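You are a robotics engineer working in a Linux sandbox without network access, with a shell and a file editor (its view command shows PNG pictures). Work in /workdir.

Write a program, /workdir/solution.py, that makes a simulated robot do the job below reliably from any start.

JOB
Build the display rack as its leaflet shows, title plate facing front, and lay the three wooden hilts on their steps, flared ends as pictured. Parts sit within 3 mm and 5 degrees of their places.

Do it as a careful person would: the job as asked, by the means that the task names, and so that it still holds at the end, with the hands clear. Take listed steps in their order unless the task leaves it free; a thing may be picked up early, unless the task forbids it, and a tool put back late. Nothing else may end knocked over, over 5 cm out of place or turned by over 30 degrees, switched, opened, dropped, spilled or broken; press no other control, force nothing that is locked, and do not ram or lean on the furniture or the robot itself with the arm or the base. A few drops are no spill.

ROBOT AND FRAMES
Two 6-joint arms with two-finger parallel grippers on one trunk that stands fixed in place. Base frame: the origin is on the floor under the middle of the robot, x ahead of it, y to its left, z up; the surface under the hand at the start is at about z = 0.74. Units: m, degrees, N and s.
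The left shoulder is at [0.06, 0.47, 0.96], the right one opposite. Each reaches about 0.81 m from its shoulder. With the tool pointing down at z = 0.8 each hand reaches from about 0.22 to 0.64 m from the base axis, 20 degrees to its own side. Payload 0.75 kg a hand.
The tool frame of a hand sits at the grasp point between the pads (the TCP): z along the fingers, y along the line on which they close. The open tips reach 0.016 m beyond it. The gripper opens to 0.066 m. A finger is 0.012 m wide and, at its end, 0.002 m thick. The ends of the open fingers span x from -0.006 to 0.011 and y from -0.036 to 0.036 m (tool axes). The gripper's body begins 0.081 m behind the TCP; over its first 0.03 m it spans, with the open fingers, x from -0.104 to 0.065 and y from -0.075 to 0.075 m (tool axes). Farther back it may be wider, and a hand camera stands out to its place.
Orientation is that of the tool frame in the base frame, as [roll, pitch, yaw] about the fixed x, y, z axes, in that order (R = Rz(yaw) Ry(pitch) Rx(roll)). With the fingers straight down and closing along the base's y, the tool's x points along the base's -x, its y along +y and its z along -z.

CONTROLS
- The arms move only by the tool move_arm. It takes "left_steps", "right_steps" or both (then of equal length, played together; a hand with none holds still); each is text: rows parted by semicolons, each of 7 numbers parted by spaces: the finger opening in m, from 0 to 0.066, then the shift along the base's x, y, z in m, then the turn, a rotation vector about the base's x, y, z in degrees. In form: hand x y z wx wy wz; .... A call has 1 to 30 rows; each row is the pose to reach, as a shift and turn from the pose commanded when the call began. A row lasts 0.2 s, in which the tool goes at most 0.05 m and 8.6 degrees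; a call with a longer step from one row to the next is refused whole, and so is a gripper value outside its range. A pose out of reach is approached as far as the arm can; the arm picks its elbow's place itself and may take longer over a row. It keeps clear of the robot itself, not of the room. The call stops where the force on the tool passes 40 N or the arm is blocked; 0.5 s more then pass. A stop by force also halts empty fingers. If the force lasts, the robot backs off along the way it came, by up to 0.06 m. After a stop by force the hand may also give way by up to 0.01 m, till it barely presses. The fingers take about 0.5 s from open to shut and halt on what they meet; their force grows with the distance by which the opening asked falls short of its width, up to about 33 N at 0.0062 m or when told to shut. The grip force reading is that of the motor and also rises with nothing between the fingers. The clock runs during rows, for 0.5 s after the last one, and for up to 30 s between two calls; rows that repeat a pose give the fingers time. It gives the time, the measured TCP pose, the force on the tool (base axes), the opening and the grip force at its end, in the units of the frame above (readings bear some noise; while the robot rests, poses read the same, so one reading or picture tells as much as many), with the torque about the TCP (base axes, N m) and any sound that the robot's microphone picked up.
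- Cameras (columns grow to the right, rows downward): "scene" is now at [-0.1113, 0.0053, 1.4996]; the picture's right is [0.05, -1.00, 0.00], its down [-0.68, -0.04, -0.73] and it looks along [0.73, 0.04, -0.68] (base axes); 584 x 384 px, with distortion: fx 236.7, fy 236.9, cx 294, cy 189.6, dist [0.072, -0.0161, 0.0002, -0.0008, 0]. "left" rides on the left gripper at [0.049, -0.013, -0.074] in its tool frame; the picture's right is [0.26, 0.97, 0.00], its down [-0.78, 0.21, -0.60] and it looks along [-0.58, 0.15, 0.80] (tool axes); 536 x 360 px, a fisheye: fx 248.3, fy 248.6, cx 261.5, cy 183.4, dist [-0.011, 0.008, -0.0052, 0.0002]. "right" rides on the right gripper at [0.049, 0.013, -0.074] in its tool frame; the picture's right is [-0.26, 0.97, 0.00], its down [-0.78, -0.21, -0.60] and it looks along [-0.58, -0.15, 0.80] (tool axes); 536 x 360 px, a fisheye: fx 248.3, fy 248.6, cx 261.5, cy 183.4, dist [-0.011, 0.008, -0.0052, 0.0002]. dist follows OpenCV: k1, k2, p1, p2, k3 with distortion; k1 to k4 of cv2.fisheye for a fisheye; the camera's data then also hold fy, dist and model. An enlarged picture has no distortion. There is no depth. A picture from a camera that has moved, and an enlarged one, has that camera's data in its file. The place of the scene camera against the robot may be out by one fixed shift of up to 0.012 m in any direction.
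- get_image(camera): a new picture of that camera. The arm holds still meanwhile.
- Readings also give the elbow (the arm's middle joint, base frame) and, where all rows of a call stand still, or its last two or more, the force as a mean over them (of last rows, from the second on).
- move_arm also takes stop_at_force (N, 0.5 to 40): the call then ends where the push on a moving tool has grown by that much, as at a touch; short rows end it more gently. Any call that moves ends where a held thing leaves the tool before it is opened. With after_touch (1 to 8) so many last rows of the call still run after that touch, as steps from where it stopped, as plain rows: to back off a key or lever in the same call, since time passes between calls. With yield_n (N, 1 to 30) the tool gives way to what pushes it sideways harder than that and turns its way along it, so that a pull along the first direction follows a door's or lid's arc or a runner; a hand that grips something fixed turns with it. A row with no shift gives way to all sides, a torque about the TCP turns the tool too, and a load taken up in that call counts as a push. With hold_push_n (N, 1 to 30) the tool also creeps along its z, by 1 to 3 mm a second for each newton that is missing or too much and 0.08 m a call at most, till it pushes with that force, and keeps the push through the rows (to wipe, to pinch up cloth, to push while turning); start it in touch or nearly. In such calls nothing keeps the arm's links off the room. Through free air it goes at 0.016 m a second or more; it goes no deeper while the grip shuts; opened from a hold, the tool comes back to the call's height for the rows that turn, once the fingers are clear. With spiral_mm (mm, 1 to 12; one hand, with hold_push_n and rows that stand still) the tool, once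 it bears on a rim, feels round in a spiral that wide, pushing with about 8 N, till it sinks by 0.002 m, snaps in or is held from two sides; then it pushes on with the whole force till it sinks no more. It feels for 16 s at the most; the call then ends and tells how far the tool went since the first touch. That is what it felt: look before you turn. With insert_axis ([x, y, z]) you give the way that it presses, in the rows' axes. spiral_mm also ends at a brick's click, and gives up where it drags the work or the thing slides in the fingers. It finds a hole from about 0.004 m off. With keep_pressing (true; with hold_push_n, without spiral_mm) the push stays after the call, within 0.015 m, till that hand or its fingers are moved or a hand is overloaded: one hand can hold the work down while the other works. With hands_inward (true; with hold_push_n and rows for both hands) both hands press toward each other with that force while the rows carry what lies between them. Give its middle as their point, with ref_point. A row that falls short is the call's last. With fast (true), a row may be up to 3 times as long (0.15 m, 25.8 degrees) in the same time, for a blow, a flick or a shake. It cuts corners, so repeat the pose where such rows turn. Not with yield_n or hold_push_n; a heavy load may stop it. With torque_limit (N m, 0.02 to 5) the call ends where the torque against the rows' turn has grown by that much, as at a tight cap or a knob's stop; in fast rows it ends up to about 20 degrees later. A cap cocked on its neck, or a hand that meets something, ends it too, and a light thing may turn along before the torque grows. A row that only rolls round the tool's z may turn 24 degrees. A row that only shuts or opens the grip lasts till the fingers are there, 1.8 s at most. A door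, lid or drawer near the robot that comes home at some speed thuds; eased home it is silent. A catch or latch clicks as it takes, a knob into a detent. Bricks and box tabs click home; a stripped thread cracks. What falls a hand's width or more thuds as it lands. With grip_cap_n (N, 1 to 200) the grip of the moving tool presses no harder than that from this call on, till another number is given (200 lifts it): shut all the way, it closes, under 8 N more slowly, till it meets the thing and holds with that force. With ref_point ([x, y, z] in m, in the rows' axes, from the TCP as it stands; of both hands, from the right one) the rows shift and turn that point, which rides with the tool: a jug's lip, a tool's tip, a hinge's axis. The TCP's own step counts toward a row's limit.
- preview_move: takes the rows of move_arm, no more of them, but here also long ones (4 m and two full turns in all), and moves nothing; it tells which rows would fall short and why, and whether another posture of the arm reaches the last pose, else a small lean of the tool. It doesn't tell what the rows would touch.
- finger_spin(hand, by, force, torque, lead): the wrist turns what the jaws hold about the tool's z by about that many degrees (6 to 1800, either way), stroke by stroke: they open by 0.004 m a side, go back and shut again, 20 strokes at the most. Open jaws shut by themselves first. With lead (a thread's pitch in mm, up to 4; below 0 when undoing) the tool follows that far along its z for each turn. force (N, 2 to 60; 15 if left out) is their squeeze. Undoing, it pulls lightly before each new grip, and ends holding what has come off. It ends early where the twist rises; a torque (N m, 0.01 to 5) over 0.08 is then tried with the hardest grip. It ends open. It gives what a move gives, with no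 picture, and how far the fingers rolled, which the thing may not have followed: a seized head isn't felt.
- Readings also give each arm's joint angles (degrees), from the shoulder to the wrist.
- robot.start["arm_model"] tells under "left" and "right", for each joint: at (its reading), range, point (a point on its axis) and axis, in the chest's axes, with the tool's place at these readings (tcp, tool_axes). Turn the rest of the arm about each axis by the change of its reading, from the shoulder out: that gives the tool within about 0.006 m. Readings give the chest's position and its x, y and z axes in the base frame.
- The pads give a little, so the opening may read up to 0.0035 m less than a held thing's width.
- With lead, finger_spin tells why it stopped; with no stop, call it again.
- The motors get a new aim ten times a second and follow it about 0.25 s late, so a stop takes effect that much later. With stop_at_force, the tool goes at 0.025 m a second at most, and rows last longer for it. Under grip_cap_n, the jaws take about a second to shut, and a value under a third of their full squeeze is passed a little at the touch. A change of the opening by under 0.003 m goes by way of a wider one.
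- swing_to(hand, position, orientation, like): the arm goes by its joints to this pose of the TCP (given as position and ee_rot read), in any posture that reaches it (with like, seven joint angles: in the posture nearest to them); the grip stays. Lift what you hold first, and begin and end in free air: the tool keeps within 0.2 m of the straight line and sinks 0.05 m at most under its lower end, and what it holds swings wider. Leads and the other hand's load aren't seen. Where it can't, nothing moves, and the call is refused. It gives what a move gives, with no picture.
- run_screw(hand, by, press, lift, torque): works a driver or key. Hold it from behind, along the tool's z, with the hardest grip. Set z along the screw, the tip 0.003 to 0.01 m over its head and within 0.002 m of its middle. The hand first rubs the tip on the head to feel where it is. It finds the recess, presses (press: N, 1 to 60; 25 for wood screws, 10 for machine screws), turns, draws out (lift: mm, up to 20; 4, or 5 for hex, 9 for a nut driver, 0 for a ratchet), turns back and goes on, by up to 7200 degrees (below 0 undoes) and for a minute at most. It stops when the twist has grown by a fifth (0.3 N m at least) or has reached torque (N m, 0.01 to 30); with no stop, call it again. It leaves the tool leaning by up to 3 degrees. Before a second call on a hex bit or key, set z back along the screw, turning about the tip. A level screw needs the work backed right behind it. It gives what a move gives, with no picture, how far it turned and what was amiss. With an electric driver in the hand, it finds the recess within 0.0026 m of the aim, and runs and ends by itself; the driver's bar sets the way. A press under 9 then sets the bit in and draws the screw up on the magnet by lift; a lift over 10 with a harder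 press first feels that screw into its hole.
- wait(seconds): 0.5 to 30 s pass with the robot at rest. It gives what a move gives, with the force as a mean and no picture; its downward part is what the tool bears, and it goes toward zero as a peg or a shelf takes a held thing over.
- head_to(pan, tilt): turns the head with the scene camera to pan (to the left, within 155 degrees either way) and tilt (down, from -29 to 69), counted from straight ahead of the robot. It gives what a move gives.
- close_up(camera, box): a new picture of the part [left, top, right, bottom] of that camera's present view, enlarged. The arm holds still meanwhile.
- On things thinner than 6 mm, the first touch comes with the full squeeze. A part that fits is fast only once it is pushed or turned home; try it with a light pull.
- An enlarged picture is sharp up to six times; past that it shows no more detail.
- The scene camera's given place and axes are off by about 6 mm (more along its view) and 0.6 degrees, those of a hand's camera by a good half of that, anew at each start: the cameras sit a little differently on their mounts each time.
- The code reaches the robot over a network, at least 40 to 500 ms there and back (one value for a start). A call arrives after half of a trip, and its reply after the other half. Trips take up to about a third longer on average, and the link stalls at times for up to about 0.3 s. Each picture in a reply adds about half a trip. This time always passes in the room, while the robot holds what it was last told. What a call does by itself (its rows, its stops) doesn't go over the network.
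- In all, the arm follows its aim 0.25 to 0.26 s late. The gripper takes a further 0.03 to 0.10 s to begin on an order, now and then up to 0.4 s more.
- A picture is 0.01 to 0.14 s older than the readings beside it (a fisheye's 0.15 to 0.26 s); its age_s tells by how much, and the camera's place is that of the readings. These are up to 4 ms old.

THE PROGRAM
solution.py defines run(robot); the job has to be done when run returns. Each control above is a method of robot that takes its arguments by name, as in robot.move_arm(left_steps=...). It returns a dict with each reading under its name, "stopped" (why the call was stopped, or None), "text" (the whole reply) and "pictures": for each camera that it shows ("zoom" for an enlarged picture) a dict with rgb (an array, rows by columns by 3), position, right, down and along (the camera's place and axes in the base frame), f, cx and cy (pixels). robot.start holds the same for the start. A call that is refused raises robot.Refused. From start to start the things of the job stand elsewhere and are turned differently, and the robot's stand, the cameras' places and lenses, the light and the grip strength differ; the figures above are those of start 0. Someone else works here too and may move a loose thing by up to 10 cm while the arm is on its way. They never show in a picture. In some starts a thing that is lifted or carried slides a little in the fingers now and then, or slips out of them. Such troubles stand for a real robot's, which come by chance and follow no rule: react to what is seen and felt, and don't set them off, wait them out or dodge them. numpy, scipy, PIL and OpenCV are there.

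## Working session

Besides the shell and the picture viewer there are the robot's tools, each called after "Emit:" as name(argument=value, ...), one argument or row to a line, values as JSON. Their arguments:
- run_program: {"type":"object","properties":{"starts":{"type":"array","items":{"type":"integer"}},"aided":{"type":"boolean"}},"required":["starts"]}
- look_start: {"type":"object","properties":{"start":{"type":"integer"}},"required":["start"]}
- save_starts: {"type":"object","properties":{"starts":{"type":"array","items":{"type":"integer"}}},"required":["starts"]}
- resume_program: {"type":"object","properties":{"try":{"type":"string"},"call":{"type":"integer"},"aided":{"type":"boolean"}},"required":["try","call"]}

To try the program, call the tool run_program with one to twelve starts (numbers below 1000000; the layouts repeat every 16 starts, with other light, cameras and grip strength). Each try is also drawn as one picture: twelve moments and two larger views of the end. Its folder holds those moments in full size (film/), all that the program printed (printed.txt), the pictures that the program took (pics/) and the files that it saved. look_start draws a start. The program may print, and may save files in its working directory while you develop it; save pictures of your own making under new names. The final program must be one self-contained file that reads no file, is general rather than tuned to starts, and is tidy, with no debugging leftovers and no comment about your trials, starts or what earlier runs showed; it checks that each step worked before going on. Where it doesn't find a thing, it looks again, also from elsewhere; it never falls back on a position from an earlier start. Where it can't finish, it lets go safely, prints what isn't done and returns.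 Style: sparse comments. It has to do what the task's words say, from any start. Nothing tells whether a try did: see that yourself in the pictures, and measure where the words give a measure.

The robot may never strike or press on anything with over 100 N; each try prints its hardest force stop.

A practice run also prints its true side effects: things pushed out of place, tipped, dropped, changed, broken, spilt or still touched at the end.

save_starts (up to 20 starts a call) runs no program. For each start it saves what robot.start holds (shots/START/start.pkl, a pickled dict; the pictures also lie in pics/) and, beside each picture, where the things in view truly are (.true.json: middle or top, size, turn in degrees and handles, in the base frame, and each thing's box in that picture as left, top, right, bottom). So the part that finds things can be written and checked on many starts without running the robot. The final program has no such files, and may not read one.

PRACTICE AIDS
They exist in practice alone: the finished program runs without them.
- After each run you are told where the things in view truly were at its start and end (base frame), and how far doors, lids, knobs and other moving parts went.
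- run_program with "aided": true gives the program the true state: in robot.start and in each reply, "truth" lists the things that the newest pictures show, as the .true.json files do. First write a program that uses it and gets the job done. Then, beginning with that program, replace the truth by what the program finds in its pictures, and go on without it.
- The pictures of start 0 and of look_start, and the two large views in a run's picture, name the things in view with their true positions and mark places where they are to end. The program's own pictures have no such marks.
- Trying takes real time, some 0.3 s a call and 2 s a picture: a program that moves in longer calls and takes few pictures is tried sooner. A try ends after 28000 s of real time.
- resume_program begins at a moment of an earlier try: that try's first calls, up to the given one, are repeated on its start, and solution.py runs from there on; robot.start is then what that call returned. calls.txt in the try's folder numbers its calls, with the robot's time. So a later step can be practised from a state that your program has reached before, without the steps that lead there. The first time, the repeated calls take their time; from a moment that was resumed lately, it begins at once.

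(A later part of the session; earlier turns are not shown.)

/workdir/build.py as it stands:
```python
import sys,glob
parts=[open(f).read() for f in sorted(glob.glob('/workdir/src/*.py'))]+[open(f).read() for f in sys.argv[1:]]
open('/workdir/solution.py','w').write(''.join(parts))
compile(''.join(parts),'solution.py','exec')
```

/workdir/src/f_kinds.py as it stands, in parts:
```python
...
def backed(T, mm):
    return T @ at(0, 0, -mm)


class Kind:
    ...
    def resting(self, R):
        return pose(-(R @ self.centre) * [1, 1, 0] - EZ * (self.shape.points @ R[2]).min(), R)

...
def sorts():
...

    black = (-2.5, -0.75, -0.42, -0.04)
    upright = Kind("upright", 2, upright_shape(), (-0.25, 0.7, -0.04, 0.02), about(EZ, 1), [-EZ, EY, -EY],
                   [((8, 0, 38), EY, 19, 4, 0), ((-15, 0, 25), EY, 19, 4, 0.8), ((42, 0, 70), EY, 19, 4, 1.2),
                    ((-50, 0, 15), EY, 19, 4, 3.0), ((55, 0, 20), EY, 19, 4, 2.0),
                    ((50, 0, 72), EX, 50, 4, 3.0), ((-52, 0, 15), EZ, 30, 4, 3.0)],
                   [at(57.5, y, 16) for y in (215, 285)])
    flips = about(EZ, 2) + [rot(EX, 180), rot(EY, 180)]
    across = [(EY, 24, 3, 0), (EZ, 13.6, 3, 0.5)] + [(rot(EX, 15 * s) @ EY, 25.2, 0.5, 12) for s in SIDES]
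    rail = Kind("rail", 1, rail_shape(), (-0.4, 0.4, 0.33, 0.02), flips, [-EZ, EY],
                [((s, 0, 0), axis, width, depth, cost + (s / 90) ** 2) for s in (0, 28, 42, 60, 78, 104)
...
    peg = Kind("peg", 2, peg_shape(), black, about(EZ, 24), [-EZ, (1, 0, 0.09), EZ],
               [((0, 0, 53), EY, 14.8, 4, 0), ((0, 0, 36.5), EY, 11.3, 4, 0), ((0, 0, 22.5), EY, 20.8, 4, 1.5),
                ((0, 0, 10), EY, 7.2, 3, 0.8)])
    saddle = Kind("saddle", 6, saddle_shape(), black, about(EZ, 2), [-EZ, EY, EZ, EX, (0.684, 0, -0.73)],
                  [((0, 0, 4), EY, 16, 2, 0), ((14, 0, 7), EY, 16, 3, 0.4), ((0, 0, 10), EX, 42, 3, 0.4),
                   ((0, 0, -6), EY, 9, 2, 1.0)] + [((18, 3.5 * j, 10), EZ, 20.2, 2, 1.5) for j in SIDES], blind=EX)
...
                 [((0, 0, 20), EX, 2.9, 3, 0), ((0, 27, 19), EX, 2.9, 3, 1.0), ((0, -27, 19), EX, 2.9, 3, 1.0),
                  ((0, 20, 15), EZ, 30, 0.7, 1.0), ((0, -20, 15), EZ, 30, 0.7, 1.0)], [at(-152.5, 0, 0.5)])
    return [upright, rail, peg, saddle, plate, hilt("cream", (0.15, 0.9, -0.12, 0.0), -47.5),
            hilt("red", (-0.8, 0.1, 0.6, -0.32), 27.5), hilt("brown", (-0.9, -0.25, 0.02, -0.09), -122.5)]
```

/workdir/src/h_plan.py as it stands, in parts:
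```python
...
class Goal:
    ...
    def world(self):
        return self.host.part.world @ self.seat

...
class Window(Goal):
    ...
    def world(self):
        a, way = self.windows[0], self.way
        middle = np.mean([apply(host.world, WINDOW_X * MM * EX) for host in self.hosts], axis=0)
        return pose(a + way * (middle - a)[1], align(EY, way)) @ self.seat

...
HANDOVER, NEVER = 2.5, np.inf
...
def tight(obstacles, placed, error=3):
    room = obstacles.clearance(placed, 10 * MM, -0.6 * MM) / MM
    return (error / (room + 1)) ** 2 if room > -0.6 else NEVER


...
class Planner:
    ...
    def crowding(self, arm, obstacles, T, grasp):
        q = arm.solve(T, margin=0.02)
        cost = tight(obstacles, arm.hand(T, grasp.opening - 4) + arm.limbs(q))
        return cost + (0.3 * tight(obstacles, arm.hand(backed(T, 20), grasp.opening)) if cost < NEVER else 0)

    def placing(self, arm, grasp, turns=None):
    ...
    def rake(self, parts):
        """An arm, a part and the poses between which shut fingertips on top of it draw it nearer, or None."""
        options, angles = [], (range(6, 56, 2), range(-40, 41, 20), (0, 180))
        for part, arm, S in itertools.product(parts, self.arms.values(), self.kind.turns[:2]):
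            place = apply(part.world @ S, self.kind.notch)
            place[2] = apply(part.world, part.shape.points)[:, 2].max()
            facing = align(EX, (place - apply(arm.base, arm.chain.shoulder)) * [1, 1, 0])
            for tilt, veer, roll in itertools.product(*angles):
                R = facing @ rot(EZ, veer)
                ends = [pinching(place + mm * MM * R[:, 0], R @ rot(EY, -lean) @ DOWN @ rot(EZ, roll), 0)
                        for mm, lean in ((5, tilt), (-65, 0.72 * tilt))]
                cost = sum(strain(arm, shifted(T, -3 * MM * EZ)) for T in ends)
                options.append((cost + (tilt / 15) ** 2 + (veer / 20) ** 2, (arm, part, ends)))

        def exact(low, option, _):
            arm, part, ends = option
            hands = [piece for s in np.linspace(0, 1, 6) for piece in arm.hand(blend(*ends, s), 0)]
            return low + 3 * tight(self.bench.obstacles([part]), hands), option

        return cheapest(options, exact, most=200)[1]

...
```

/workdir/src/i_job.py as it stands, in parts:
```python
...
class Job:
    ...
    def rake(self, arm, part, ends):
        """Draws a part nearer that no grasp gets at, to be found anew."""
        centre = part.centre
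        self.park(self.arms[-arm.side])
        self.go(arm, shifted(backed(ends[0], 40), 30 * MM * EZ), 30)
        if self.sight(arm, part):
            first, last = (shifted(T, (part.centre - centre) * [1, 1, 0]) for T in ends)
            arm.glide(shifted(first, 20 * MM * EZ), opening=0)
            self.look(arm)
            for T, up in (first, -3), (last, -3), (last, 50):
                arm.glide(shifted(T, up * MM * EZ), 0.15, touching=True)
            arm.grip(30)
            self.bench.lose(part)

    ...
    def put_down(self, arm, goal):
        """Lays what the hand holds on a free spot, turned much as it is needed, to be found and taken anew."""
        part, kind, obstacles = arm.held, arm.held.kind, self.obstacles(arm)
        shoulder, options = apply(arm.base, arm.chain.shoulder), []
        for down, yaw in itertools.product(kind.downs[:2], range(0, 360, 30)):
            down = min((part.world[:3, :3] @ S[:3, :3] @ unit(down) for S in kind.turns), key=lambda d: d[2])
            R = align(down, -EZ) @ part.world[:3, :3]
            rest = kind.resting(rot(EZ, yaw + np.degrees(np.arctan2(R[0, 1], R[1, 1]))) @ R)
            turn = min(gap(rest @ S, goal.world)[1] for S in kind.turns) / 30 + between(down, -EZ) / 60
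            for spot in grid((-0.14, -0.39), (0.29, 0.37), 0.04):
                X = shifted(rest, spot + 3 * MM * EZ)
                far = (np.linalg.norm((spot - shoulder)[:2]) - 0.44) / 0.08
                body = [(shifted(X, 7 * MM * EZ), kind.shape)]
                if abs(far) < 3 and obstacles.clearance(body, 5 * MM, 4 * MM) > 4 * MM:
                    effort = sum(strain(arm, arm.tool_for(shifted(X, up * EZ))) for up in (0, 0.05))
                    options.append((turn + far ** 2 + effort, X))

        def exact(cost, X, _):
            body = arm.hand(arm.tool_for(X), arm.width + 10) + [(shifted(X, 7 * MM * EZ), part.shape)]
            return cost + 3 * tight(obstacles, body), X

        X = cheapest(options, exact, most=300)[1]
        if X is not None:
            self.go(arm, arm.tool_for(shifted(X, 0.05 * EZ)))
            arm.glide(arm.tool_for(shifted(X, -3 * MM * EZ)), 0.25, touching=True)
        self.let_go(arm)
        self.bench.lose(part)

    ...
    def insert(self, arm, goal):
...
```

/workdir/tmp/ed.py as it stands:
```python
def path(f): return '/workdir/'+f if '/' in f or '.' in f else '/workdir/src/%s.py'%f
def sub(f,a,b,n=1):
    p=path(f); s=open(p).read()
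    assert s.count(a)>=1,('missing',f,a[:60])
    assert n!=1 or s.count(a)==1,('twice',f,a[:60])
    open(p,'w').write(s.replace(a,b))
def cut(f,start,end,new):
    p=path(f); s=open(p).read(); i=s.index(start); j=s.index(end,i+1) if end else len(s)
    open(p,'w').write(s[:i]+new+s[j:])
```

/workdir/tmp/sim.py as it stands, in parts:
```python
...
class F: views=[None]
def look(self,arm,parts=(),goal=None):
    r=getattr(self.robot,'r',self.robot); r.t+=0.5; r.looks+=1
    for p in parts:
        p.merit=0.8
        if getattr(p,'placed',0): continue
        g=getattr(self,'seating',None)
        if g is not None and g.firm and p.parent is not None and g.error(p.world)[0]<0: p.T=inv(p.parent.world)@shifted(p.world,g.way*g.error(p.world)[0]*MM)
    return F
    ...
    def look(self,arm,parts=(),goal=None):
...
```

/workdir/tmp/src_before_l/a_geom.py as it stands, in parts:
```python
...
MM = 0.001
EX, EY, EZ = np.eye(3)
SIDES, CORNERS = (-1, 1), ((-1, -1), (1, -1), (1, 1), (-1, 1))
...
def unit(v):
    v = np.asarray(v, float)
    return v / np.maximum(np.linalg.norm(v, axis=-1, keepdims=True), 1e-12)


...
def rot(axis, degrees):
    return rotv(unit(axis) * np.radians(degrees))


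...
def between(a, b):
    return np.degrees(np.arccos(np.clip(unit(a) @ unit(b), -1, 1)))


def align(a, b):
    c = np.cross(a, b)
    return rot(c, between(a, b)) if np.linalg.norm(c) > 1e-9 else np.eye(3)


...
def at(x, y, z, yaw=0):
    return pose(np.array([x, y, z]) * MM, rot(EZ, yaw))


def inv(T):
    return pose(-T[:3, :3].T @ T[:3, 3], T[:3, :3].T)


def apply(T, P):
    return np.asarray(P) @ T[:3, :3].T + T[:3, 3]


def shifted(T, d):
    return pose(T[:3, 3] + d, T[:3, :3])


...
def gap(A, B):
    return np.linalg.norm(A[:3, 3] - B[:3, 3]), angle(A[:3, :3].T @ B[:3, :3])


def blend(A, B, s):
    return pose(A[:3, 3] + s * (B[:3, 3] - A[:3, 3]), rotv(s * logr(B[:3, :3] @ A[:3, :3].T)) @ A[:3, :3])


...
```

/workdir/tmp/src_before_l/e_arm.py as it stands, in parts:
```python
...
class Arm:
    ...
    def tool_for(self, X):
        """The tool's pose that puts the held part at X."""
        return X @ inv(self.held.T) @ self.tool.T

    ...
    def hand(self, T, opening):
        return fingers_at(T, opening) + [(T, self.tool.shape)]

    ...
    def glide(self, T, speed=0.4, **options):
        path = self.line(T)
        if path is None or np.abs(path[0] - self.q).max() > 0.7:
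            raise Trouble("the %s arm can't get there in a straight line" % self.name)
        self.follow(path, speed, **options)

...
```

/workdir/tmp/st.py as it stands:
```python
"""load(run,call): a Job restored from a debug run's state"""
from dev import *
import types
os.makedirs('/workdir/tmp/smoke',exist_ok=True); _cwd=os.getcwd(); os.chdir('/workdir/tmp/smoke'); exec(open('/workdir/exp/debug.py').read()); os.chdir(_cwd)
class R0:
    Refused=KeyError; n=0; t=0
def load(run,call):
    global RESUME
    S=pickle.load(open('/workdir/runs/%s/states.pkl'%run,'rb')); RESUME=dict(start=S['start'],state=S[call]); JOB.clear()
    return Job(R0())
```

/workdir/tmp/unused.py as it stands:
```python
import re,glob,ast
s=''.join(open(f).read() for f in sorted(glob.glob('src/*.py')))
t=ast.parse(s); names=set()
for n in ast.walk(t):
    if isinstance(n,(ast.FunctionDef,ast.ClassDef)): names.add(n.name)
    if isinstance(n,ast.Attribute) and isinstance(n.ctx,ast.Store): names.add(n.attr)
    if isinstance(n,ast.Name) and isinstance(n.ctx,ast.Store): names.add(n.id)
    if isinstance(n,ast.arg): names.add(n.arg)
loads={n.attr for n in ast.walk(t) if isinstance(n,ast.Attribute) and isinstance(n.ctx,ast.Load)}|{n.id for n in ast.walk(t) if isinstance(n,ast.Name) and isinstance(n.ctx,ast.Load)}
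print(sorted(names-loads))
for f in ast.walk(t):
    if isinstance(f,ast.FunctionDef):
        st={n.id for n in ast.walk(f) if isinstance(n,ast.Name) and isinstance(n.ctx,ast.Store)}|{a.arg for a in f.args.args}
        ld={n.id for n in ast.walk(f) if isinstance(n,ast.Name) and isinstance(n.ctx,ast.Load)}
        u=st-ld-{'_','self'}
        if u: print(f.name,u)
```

```bash
cd /workdir && grep -h "close_on.*rail" runs/029_start51/trace.txt | cut -c1-100; cat > tmp/e.py <<'E'
from ed import *
sub('i_job','''        for down, yaw in itertools.product(kind.downs[:2], range(0, 360, 30)):
            down = min((part.world[:3, :3] @ S[:3, :3] @ unit(down) for S in kind.turns), key=lambda d: d[2])
            R = align(down, -EZ) @ part.world[:3, :3]
            rest = kind.resting(rot(EZ, yaw + np.degrees(np.arctan2(R[0, 1], R[1, 1]))) @ R)
            turn = min(gap(rest @ S, goal.world)[1] for S in kind.turns) / 30 + between(down, -EZ) / 60
            for spot''','''        ahead = arm.tool.world[:3, 2]
        downs = [max(((part.world @ S)[:3, :3] @ unit(d) for S in kind.turns), key=(ahead - 0.3 * EZ).dot)
                 for d in kind.downs[:2]]
        for down, yaw in itertools.product(downs + [ahead], range(0, 360, 30)):
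            R = align(down, -EZ) @ part.world[:3, :3]
            rest = kind.resting(rot(EZ, yaw + np.degrees(np.arctan2(R[0, 1], R[1, 1]))) @ R)
            turn = min(gap(rest @ S, goal.world)[1] for S in kind.turns) / 30 + 30 * (down is ahead)
            if apply(arm.tool_for(rest), arm.tool.shape.points)[:, 2].min() < 0:
                continue
            for spot''')
sub('h_plan','''        return cost + (0.3 * tight(obstacles, arm.hand(backed(T, 20), grasp.opening)) if cost < NEVER else 0)
''','''        coming = arm.hand(backed(T, 20), grasp.opening) + [(backed(T, 40), arm.tool.shape)]
        return cost + (0.3 * tight(obstacles, coming) if cost < NEVER else 0)
''')
sub('f_kinds','''    across = [(EY, 24, 3, 0), (EZ, 13.6, 3, 0.5)] + [(rot(EX, 15 * s) @ EY, 25.2, 0.5, 12) for s in SIDES]
''','''    across = [(EY, 24, 3, 0), (EZ, 13.6, 3, 0.5)]
    across += [(rot(EX, skew * s) @ EY, 25.6, depth, 12) for s in SIDES for skew, depth in ((15, 0.5), (27, 8))]
''')
sub('f_kinds','''                   ((0, 0, -6), EY, 9, 2, 1.0)] + [((18, 3.5 * j, 10), EZ, 20.2, 2, 1.5) for j in SIDES], blind=EX)
''','''                   ((0, 0, -6), EY, 9, 2, 1.0)] + [((18, 3.5 * j, 10), EZ, 20.2, 2, 1.5) for j in SIDES]
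                  + [((17, 0, 9), rot(EZ, 15 * j) @ EY, 17, 2, 9) for j in SIDES], blind=EX)
''')
cut('f_kinds','                 [((0, 0, 20), EX, 2.9, 3, 0)','    return [upright','''                 [((0, y, 15 + k * z), EX, 2.9, 3, abs(y) / 27) for y, z in ((0, 5), (27, 4), (-27, 4)) for k in SIDES]
                 + [((0, 20 * j, 15), EZ, 30, 0.7, 1.0) for j in SIDES], [at(-152.5, 0, 0.5)])
''')
sub('i_job','''            arm.glide(shifted(first, 20 * MM * EZ), opening=0)
            self.look(arm)
            for T, up in (first, -3), (last, -3), (last, 50):
                arm.glide(shifted(T, up * MM * EZ), 0.15, touching=True)
''','''            arm.glide(shifted(first @ at(0, 7, 0), 20 * MM * EZ), opening=0)
            self.look(arm)
            feeling = [blend(first, last, 0.04 * k) @ at(0, y, 0) for k, y in enumerate((7, -7, 7))]
            for T in feeling + [last]:
                arm.glide(shifted(T, -5 * MM * EZ), 0.15, touching=True)
            arm.glide(shifted(last, 50 * MM * EZ), touching=True)
''')
sub('h_plan','shifted(T, -3 * MM * EZ)) for T in ends)','shifted(T, -5 * MM * EZ)) for T in ends)')
E
cat > tmp/t5.py <<'E'
import sys,re,glob; sys.path.insert(0,'tmp')
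from st import *
class Got(Exception): pass
def go(s,arm,T,o=None): raise Got(T)
def lg(s,arm): raise Got(None)
Job.go=go; Job.let_go=lg
for run in sys.argv[1:]:
    S=pickle.load(open('runs/%s/states.pkl'%run,'rb')); out=[]
    for n in S:
        if n=='start' or not any(h for _,_,h in S[n]['arms'].values()): continue
        j=load(run,n); arm=[a for a in j.arms.values() if a.held][0]; g=[g for g in j.goals if g.kind is arm.held.kind and g.part is None][0]
        try: j.put_down(arm,g)
        except Got as e:
            T=e.args[0]
            out.append('%d %s:%s'%(n,arm.held.name[:3],'NONE' if T is None else '%.0f/%.0f'%(between(T[:3,2],-EZ),between((T@inv(arm.tool.world)@arm.held.world)[:3,2],EZ))))
    print(run,' '.join(out))
E
./py tmp/t5.py 032_start9; ./py tmp/e.py && ./py build.py && time ./py tmp/t5.py 032_start9 032_start25 029_start51
```

```text
 close_on 134 right rail tilt 30 az   86 camz -0.4 at [-104.    0.    0.] w 24 centre [  84.2 -398.2
 close_on 196 right rail tilt 44 az   89 camz -0.2 at [-104.    0.    0.] w 24 centre [ 59.  -68.1  
032_start9 36 upr:46/0 55 upr:44/0 93 upr:60/0 272 rai:19/0 293 rai:NONE 312 rai:NONE 328 rai:NONE 344 rai:NONE 361 rai:NONE 378 rai:NONE 395 rai:NONE 412 rai:NONE 474 rai:30/0 490 rai:NONE 506 rai:NONE 523 rai:NONE 539 rai:NONE 556 rai:NONE 572 rai:NONE
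032_start9 36 upr:46/0 55 upr:44/0 93 upr:60/0 272 rai:19/0 293 rai:0/134 312 rai:29/0 328 rai:0/135 344 rai:30/0 361 rai:0/135 378 rai:30/0 395 rai:0/135 412 rai:33/0 474 rai:30/0 490 rai:0/135 506 rai:30/0 523 rai:0/135 539 rai:31/0 556 rai:0/135 572 rai:30/0
032_start25 35 upr:46/0 53 upr:44/0 90 upr:60/0 306 rai:11/0 326 rai:0/135 344 rai:30/0 360 rai:0/135 376 rai:30/0 393 rai:0/135 409 rai:31/0 426 rai:0/135 442 rai:30/0 459 rai:0/135 475 rai:31/0
029_start51 38 upr:30/0 55 upr:44/0 92 upr:30/0 141 rai:29/0 203 rai:45/0 296 peg:45/0 306 peg:27/0 331 peg:6/95 349 peg:35/95 395 peg:60/0 432 sad:45/90 450 sad:45/0 469 sad:0/59 487 sad:44/0 524 sad:31/0 561 sad:15/0 578 sad:45/0 616 sad:45/0 652 sad:30/0 688 sad:15/0 722 tit:15/0 761 cre:29/89 803 cre:0/120 836 red:29/89 870 bro:42/89
real	0m27.608s
user	0m27.476s
sys	0m0.124s
```

```bash
cd /workdir && cat > tmp/e.py <<'E'
from ed import *
sub('i_job','''        for down, yaw in itertools.product(downs + [ahead], range(0, 360, 30)):
            R = align(down, -EZ) @ part.world[:3, :3]
''','''        for down, lean, yaw in itertools.product(downs, (0, 0.3, 3), range(0, 360, 30)):
            R = align(down + lean * ahead, -EZ) @ part.world[:3, :3]
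''')
sub('i_job','/ 30 + 30 * (down is ahead)','/ 30 + 50 * lean')
sub('f_kinds','''    across += [(rot(EX, skew * s) @ EY, 25.6, depth, 12) for s in SIDES for skew, depth in ((15, 0.5), (27, 8))]
''','''    for s in SIDES:
        across += [(rot(EX, 15 * s) @ EY, 25.2, 0.5, 14), (rot(EX, 27 * s) @ EY, 25.6, 6, 9)]
''')
E
./py tmp/e.py && ./py build.py && (timeout 500 ./py tmp/sim.py 9 > tmp/s9.txt 2>&1 &  timeout 500 ./py tmp/sim.py 3 > tmp/s3.txt 2>&1; ./py tmp/t5.py 032_start25; wait); cat tmp/s9.txt tmp/s3.txt | sed -E 's/ +/ /g; s/camz //g; s/tilt //g' | cut -c1-330
```

```text
032_start25 35 upr:46/0 53 upr:44/0 90 upr:60/0 306 rai:11/0 326 rai:35/170 344 rai:30/0 360 rai:35/170 376 rai:30/0 393 rai:35/170 409 rai:31/0 426 rai:35/170 442 rai:30/0 459 rai:35/170 475 rai:31/0
== layout 9
right upright 2.4s 79 L[45 az 0 -0.2 bend 51 w19 p[43 0 69]] R[18 az 50 -0.9 bend 73 w19 p[-49 0 14]] -> 45 az -0 -1.0 bend 1.15 wrist 0.61 room 8.8
left upright 0.9s 40 L[45 az 0 -0.2 bend 58 w19 p[-14 0 24]] -> 45 az -0 -0.2 bend 0.42 wrist 0.90 room 18.7
rail 25.1s 218 RAKE 44 az 12 -0.2 [ 169. -279. 14.] bend [31, 50] room 10.4 PUT [ 158. -362. 7.] R[21 az -4 -0.9 bend 28 w25 p[-79 -1 2]] L[83 az -99 -0.6 bend 91 w24 p[-28 0 0]] R[65 az 108 -0.9 bend 76 w26 p[27 1 -2]] -> 38 az 50 -0.5 bend 0.64 wrist 0.72 room 9.1 R[38 az 50 -0.5 bend 44 w26 p[-58 -1 -2]] -> 39 az 52 -0.4 bend
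e_arm.py:161: UserWarning: Gimbal lock detected. Setting third angle to zero since it is not possible to uniquely determine all angles.
right peg 6.6s 81 L[45 az 41 -1.0 bend 92 w15 p[ 0 -1 52]] R[70 az 105 0.2 bend 84 w11 p[ 1 1 36]] -> 90 az 60 0.6 bend 0.96 wrist 0.98 room 2.0
left peg 3.5s 51 L[75 az -8 0.4 bend 102 w11 p[ 0 1 36]] -> 75 az -60 0.4 bend 0.75 wrist 0.60 room 0.7
right saddle 3 2.8s 42 R[45 az 20 -1.0 bend 68 w16 p[14 0 7]] -> 45 az -0 -1.0 bend 0.66 wrist 0.80 room 3.1
right saddle 2 2.7s 73 L[0 az 77 -0.8 bend 64 w20 p[-18 5 10]] R[51 az 114 -0.7 bend 69 w16 p[14 0 7]] -> 30 az -0 -1.0 bend 0.70 wrist 0.94 room 3.1
right saddle 1 1.1s 51 R[30 az 92 -1.0 bend 25 w16 p[-14 0 7]] -> 30 az -0 -1.0 bend 1.02 wrist 0.78 room 3.0
left saddle 3 8.2s 129 L[3 az -81 -0.8 bend 64 w16 p[-14 0 7]] R[82 az 82 -0.4 bend 99 w16 p[14 0 7]] L[74 az -77 -0.6 bend 104 w16 p[-14 0 7]] -> 75 az 0 0.4 bend 0.47 wrist 0.81 room 3.1
left saddle 2 4.7s 50 L[45 az -29 -1.0 bend 30 w22 p[-14 0 7]] -> 45 az 0 -1.0 bend 0.45 wrist 0.94 room 3.0
left saddle 1 4.5s 123 L[45 az 36 -0.2 bend 64 w22 p[-17 4 10]] R[70 az 102 -0.8 bend 87 w42 p[ 0 0 10]] L[55 az -102 -0.6 bend 81 w16 p[-14 0 7]] -> 45 az 0 -1.0 bend 0.63 wrist 0.85 room 3.2
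title plate 1.5s 50 R[30 az 90 -1.0 bend 60 w3 p[ 0 27 19]] -> 30 az 90 -1.0 bend 0.59 wrist 1.00 room 6.0
cream hilt 1.0s 32 R[15 az 90 -0.9 bend 68 w33 p[ 6 0 -5]] -> 33 az 28 -0.7 bend 0.79 wrist 0.68 room 19.9
red hilt 1.4s 28 R[33 az 66 -0.9 bend 59 w33 p[ 5 1 -6]] -> 41 az 49 -0.8 bend 0.63 wrist 0.65 room 5.0
brown hilt 1.3s 28 R[15 az 90 -0.9 bend 91 w33 p[ 4 0 22]] -> 47 az 21 -0.5 bend 0.48 wrist 0.67 room 2.4
review []
sim 1100.6000000000004 calls 478 looks 164
== layout 3
right upright 2.4s 78 L[30 az 0 -0.4 bend 60 w19 p[42 0 69]] R[18 az 42 -0.8 bend 73 w19 p[-49 0 14]] -> 45 az -0 -1.0 bend 1.12 wrist 0.71 room 8.8
left upright 0.7s 40 L[30 az 0 -0.4 bend 62 w19 p[ 8 0 37]] -> 30 az -0 -0.4 bend 0.69 wrist 0.93 room 30.0
rail 11.0s 109 R[45 az 86 -0.2 bend 31 w24 p[-78 0 0]] -> 43 az 90 -0.2 bend 0.48 wrist 1.19 room 30.0 R[43 az 90 -0.2 bend 34 w24 p[-104 0 0]] -> 45 az 90 -0.2 bend 0.53 wrist 1.17 room 30.0
e_arm.py:161: UserWarning: Gimbal lock detected. Setting third angle to zero since it is not possible to uniquely determine all angles.
right peg 4.8s 79 L[45 az 51 -1.0 bend 101 w15 p[ 0 1 52]] R[73 az 108 0.3 bend 81 w11 p[ 0 -1 36]] -> 90 az 60 0.6 bend 1.15 wrist 0.98 room 2.0
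left peg 2.4s 48 L[45 az 56 -1.0 bend 98 w11 p[ 1 0 36]] -> 45 az -75 -1.0 bend 0.75 wrist 0.87 room 2.0
right saddle 3 2.9s 93 L[15 az 45 -0.9 bend 107 w20 p[18 4 10]] R[60 az 90 -0.9 bend 94 w16 p[-14 0 7]] -> 45 az -0 -1.0 bend 0.69 wrist 0.87 room 3.1
right saddle 2 1.7s 31 R[30 az 39 -1.0 bend 45 w16 p[14 0 7]] -> 30 az -0 -1.0 bend 0.72 wrist 0.98 room 3.1
right saddle 1 3.3s 85 L[15 az -86 -0.9 bend 63 w16 p[14 0 7]] R[32 az 101 -1.0 bend 73 w16 p[-14 0 7]] -> 45 az -0 -1.0 bend 1.18 wrist 0.74 room 3.1
left saddle 3 1.5s 56 L[38 az -62 -1.0 bend 113 w16 p[-14 0 7]] -> 45 az 0 -1.0 bend 0.81 wrist 0.80 room 3.1
left saddle 2 0.8s 33 L[30 az 35 -1.0 bend 36 w16 p[14 0 7]] -> 30 az 0 -1.0 bend 0.67 wrist 0.98 room 3.0
left saddle 1 0.9s 37 L[15 az -9 -0.6 bend 67 w16 p[-14 0 7]] -> 15 az 0 -0.6 bend 0.63 wrist 1.16 room 3.3
title plate 2.5s 40 L[15 az -90 -0.9 bend 58 w3 p[ 0 0 20]] -> 15 az -90 -0.9 bend 0.62 wrist 1.13 room 7.9
cream hilt 1.9s 32 R[30 az 90 -1.0 bend 83 w33 p[ 5 0 -6]] -> 33 az 66 -0.9 bend 0.77 wrist 0.73 room 12.6
red hilt 1.8s 28 R[30 az 90 -1.0 bend 59 w33 p[ 5 0 -6]] -> 41 az 49 -0.8 bend 0.71 wrist 0.58 room 5.0
brown hilt 1.7s 28 R[45 az 90 -1.0 bend 103 w33 p[ 4 0 -7]] -> 52 az 63 -0.8 bend 0.40 wrist 0.71 room 0.8
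review []
sim 843.6000000000006 calls 398 looks 142
```

```bash
cd /workdir; ls; wc -l src/*.py solution.py; ./py build.py; awk 'length>120' solution.py | wc -l; ./py tmp/unused.py
```

```text
build.py
bun.py
bundle.py
calib.pkl
cams.pkl
dev.py
errfit.py
errmodel.py
exp
explib.py
fitgeo.py
geo.json
mk.py
mont.py
pics
plot.py
py
rect0.py
runs
shots
solution.py
src
start0
tmp
   304 src/a_geom.py
   283 src/b_vision.py
    75 src/c_kin.py
   136 src/d_parts.py
   358 src/e_arm.py
   126 src/f_kinds.py
   276 src/g_find.py
   459 src/h_plan.py
   621 src/i_job.py
  2638 solution.py
  5276 total
0
['_', '__len__', 'run']
stage {'parts'}
bars {'T'}
met {'part', 'slack'}
```

```bash
cd /workdir; diff -r tmp/src_before_l src | head -700
```

```text
diff -r tmp/src_before_l/f_kinds.py src/f_kinds.py
33c33
<     blind: an axis along which it is hard to make out.
---
>     blind: an axis along which it is hard to make out. notch: where a fingertip gets a hold on it.
36c36
<     def __init__(self, name, count, shape, colour, turns, downs, pinches, homes=(), blind=(0, 0, 0)):
---
>     def __init__(self, name, count, shape, colour, turns, downs, pinches, homes=(), blind=(0, 0, 0), notch=None):
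43c43
<         self.last_seen = np.array([0, 0.35, 0])
---
>         self.notch, self.last_seen = self.centre if notch is None else notch * MM, np.array([0, 0.35, 0])
99c99,100
<                     [((0, 0, -3), EY, 33, 9, 0)], [at(x, -310, 22) @ pose(R=rot(EX, 90 * s)) for s in SIDES])
---
>                     [((0, 0, -3), EY, 33, 9, 0), ((0, 0, 23), EY, 33, 7, 4)],
>                     [at(x, -310, 22) @ pose(R=rot(EX, 90 * s)) for s in SIDES])
108c109,111
<     across = [(EY, 24, 3, 0), (EZ, 13.6, 3, 0.5)] + [(rot(EX, 15 * s) @ EY, 25.2, 0.5, 12) for s in SIDES]
---
>     across = [(EY, 24, 3, 0), (EZ, 13.6, 3, 0.5)]
>     for s in SIDES:
>         across += [(rot(EX, 15 * s) @ EY, 25.2, 0.5, 14), (rot(EX, 27 * s) @ EY, 25.6, 6, 9)]
111c114
<                  for axis, width, depth, cost in across], [at(112.5, -305, 16.8, 90)])
---
>                  for axis, width, depth, cost in across], [at(112.5, -305, 16.8, 90)], notch=RAIL_HOLE * EX)
117,120c120,124
<                    ((0, 0, -6), EY, 9, 2, 1.0)] + [((18, 3.5 * j, 10), EZ, 20.2, 2, 1.5) for j in SIDES], blind=EX)
<     plate = Kind("title plate", 1, plate_shape(), (-0.8, 0.7, 0.5, 0.2), about(EZ, 1), [EX, -EX],
<                  [((0, 0, 20), EX, 2.9, 3, 0), ((0, 27, 19), EX, 2.9, 3, 1.0), ((0, -27, 19), EX, 2.9, 3, 1.0),
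<                   ((0, 20, 15), EZ, 30, 0.7, 1.0), ((0, -20, 15), EZ, 30, 0.7, 1.0)], [at(-152.5, 0, 0.5)])
---
>                    ((0, 0, -6), EY, 9, 2, 1.0)] + [((18, 3.5 * j, 10), EZ, 20.2, 2, 1.5) for j in SIDES]
>                   + [((17, 0, 9), rot(EZ, 15 * j) @ EY, 17, 2, 9) for j in SIDES], blind=EX)
>     plate = Kind("title plate", 1, plate_shape(), (-0.8, 0.7, 0.5, 0.2), about(EZ, 1), [-EZ, EX],
>                  [((0, y, 15 + k * z), EX, 2.9, 3, abs(y) / 27) for y, z in ((0, 5), (27, 4), (-27, 4)) for k in SIDES]
>                  + [((0, 20 * j, 15), EZ, 30, 0.7, 1.0) for j in SIDES], [at(-152.5, 0, 0.5)])
diff -r tmp/src_before_l/g_find.py src/g_find.py
112c112,113
<             self.merit = quality * min(1, 2.5 * count / max(whole, 1), 2.0 * alike.mean(), count / 25)
---
>             colour = max(2.0 * alike.mean(), 0.7 * (self.parent is not None))
>             self.merit = quality * min(1, 2.5 * count / max(whole, 1), colour, count / 25)
diff -r tmp/src_before_l/h_plan.py src/h_plan.py
59c59
<     def name_sides(self, part):
---
>     def name_sides(self, part, turns=None):
61c61
<         part.T = part.T @ min(self.kind.turns, key=lambda S: gap(part.world @ S, self.world)[1])
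---
>         part.T = part.T @ min(turns or self.kind.turns, key=lambda S: gap(part.world @ S, self.world)[1])
82a83,108
> class Title(Goal):
>     """The plate's slot. Only the lettering tells which way round the plate is."""
> 
>     flips = [at(0, 0, 15) @ pose(R=rot(axis, 180)) @ at(0, 0, -15) for axis in (EX, EY, EZ)]
>     guessed = None
> 
>     def stage(self, parts):
>         if parts[0] is not self.guessed:
>             self.guessed = parts[0]
>             self.name_sides(parts[0], self.flips + self.kind.turns)
>         return self
> 
>     def read(self, part, view):
>         """Turns the plate's pose round unless the lettering is in the upper half of the side in view."""
>         def lettered(z):
>             P = np.array([np.linspace((-1.5, -26, z + d), (-1.5, 26, z + d), 45) for d in (-1.5, 0, 1.5)]) * MM
>             line = np.log(lookup(view.image, view.project(apply(part.world, P))).mean((0, 2)) + 5)
>             return np.median(np.abs(np.diff(line))) > 0.04
> 
>         if not lettered(19.5):
>             part.T = part.T @ self.flips[0 if lettered(11) else 2]
> 
>     def met(self, part, slack):
>         return super().met(part, slack) and part.world[0, 0] > 0
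> 
> 
185c211
<     title = Goal("title plate", plate, base, at(PLATE_X, 0, PLINTH_TOP - PLATE_DEPTH), PLATE_DEPTH)
---
>     title = Title("title plate", plate, base, at(PLATE_X, 0, PLINTH_TOP - PLATE_DEPTH), PLATE_DEPTH)
240c266,267
<         return cost + (0.3 * tight(obstacles, arm.hand(backed(T, 20), grasp.opening)) if cost < NEVER else 0)
---
>         coming = arm.hand(backed(T, 20), grasp.opening) + [(backed(T, 40), arm.tool.shape)]
>         return cost + (0.3 * tight(obstacles, coming) if cost < NEVER else 0)
391a419,439
> 
>     def rake(self, parts):
>         """An arm, a part and the poses between which shut fingertips on top of it draw it nearer, or None."""
>         options, angles = [], (range(6, 56, 2), range(-40, 41, 20), (0, 180))
>         for part, arm, S in itertools.product(parts, self.arms.values(), self.kind.turns[:2]):
>             place = apply(part.world @ S, self.kind.notch)
>             place[2] = apply(part.world, part.shape.points)[:, 2].max()
>             facing = align(EX, (place - apply(arm.base, arm.chain.shoulder)) * [1, 1, 0])
>             for tilt, veer, roll in itertools.product(*angles):
>                 R = facing @ rot(EZ, veer)
>                 ends = [pinching(place + mm * MM * R[:, 0], R @ rot(EY, -lean) @ DOWN @ rot(EZ, roll), 0)
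>                         for mm, lean in ((5, tilt), (-65, 0.72 * tilt))]
>                 cost = sum(strain(arm, shifted(T, -5 * MM * EZ)) for T in ends)
>                 options.append((cost + (tilt / 15) ** 2 + (veer / 20) ** 2, (arm, part, ends)))
> 
>         def exact(low, option, _):
>             arm, part, ends = option
>             hands = [piece for s in np.linspace(0, 1, 6) for piece in arm.hand(blend(*ends, s), 0)]
>             return low + 3 * tight(self.bench.obstacles([part]), hands), option
> 
>         return cheapest(options, exact, most=200)[1]
diff -r tmp/src_before_l/i_job.py src/i_job.py
249a250,265
>     def rake(self, arm, part, ends):
>         """Draws a part nearer that no grasp gets at, to be found anew."""
>         centre = part.centre
>         self.park(self.arms[-arm.side])
>         self.go(arm, shifted(backed(ends[0], 40), 30 * MM * EZ), 30)
>         if self.sight(arm, part):
>             first, last = (shifted(T, (part.centre - centre) * [1, 1, 0]) for T in ends)
>             arm.glide(shifted(first @ at(0, 7, 0), 20 * MM * EZ), opening=0)
>             self.look(arm)
>             feeling = [blend(first, last, 0.04 * k) @ at(0, y, 0) for k, y in enumerate((7, -7, 7))]
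>             for T in feeling + [last]:
>                 arm.glide(shifted(T, -5 * MM * EZ), 0.15, touching=True)
>             arm.glide(shifted(last, 50 * MM * EZ), touching=True)
>             arm.grip(30)
>             self.bench.lose(part)
> 
280,282c296,300
<         for down, yaw in itertools.product(kind.downs[:2], range(0, 360, 30)):
<             down = min((part.world[:3, :3] @ S[:3, :3] @ unit(down) for S in kind.turns), key=lambda d: d[2])
<             R = align(down, -EZ) @ part.world[:3, :3]
---
>         ahead = arm.tool.world[:3, 2]
>         downs = [max(((part.world @ S)[:3, :3] @ unit(d) for S in kind.turns), key=(ahead - 0.3 * EZ).dot)
>                  for d in kind.downs[:2]]
>         for down, lean, yaw in itertools.product(downs, (0, 0.3, 3), range(0, 360, 30)):
>             R = align(down + lean * ahead, -EZ) @ part.world[:3, :3]
284c302,304
<             turn = min(gap(rest @ S, goal.world)[1] for S in kind.turns) / 30 + between(down, -EZ) / 60
---
>             turn = min(gap(rest @ S, goal.world)[1] for S in kind.turns) / 30 + 50 * lean
>             if apply(arm.tool_for(rest), arm.tool.shape.points)[:, 2].min() < 0:
>                 continue
493a514,516
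>         if isinstance(goal, Title) and goal.met(part, 0):
>             self.stand_back()
>             goal.read(part, self.bench.close_up(goal.focus, []))
500,501c523,527
<             self.bench.forget(parts)
<             raise Trouble("no hand gets at the %s" % goal.kind.name)
---
>             plan = planner.rake(parts)
>             if plan is None:
>                 self.bench.forget(parts)
>                 raise Trouble("no hand gets at the %s" % goal.kind.name)
>             return self.rake(*plan)
```

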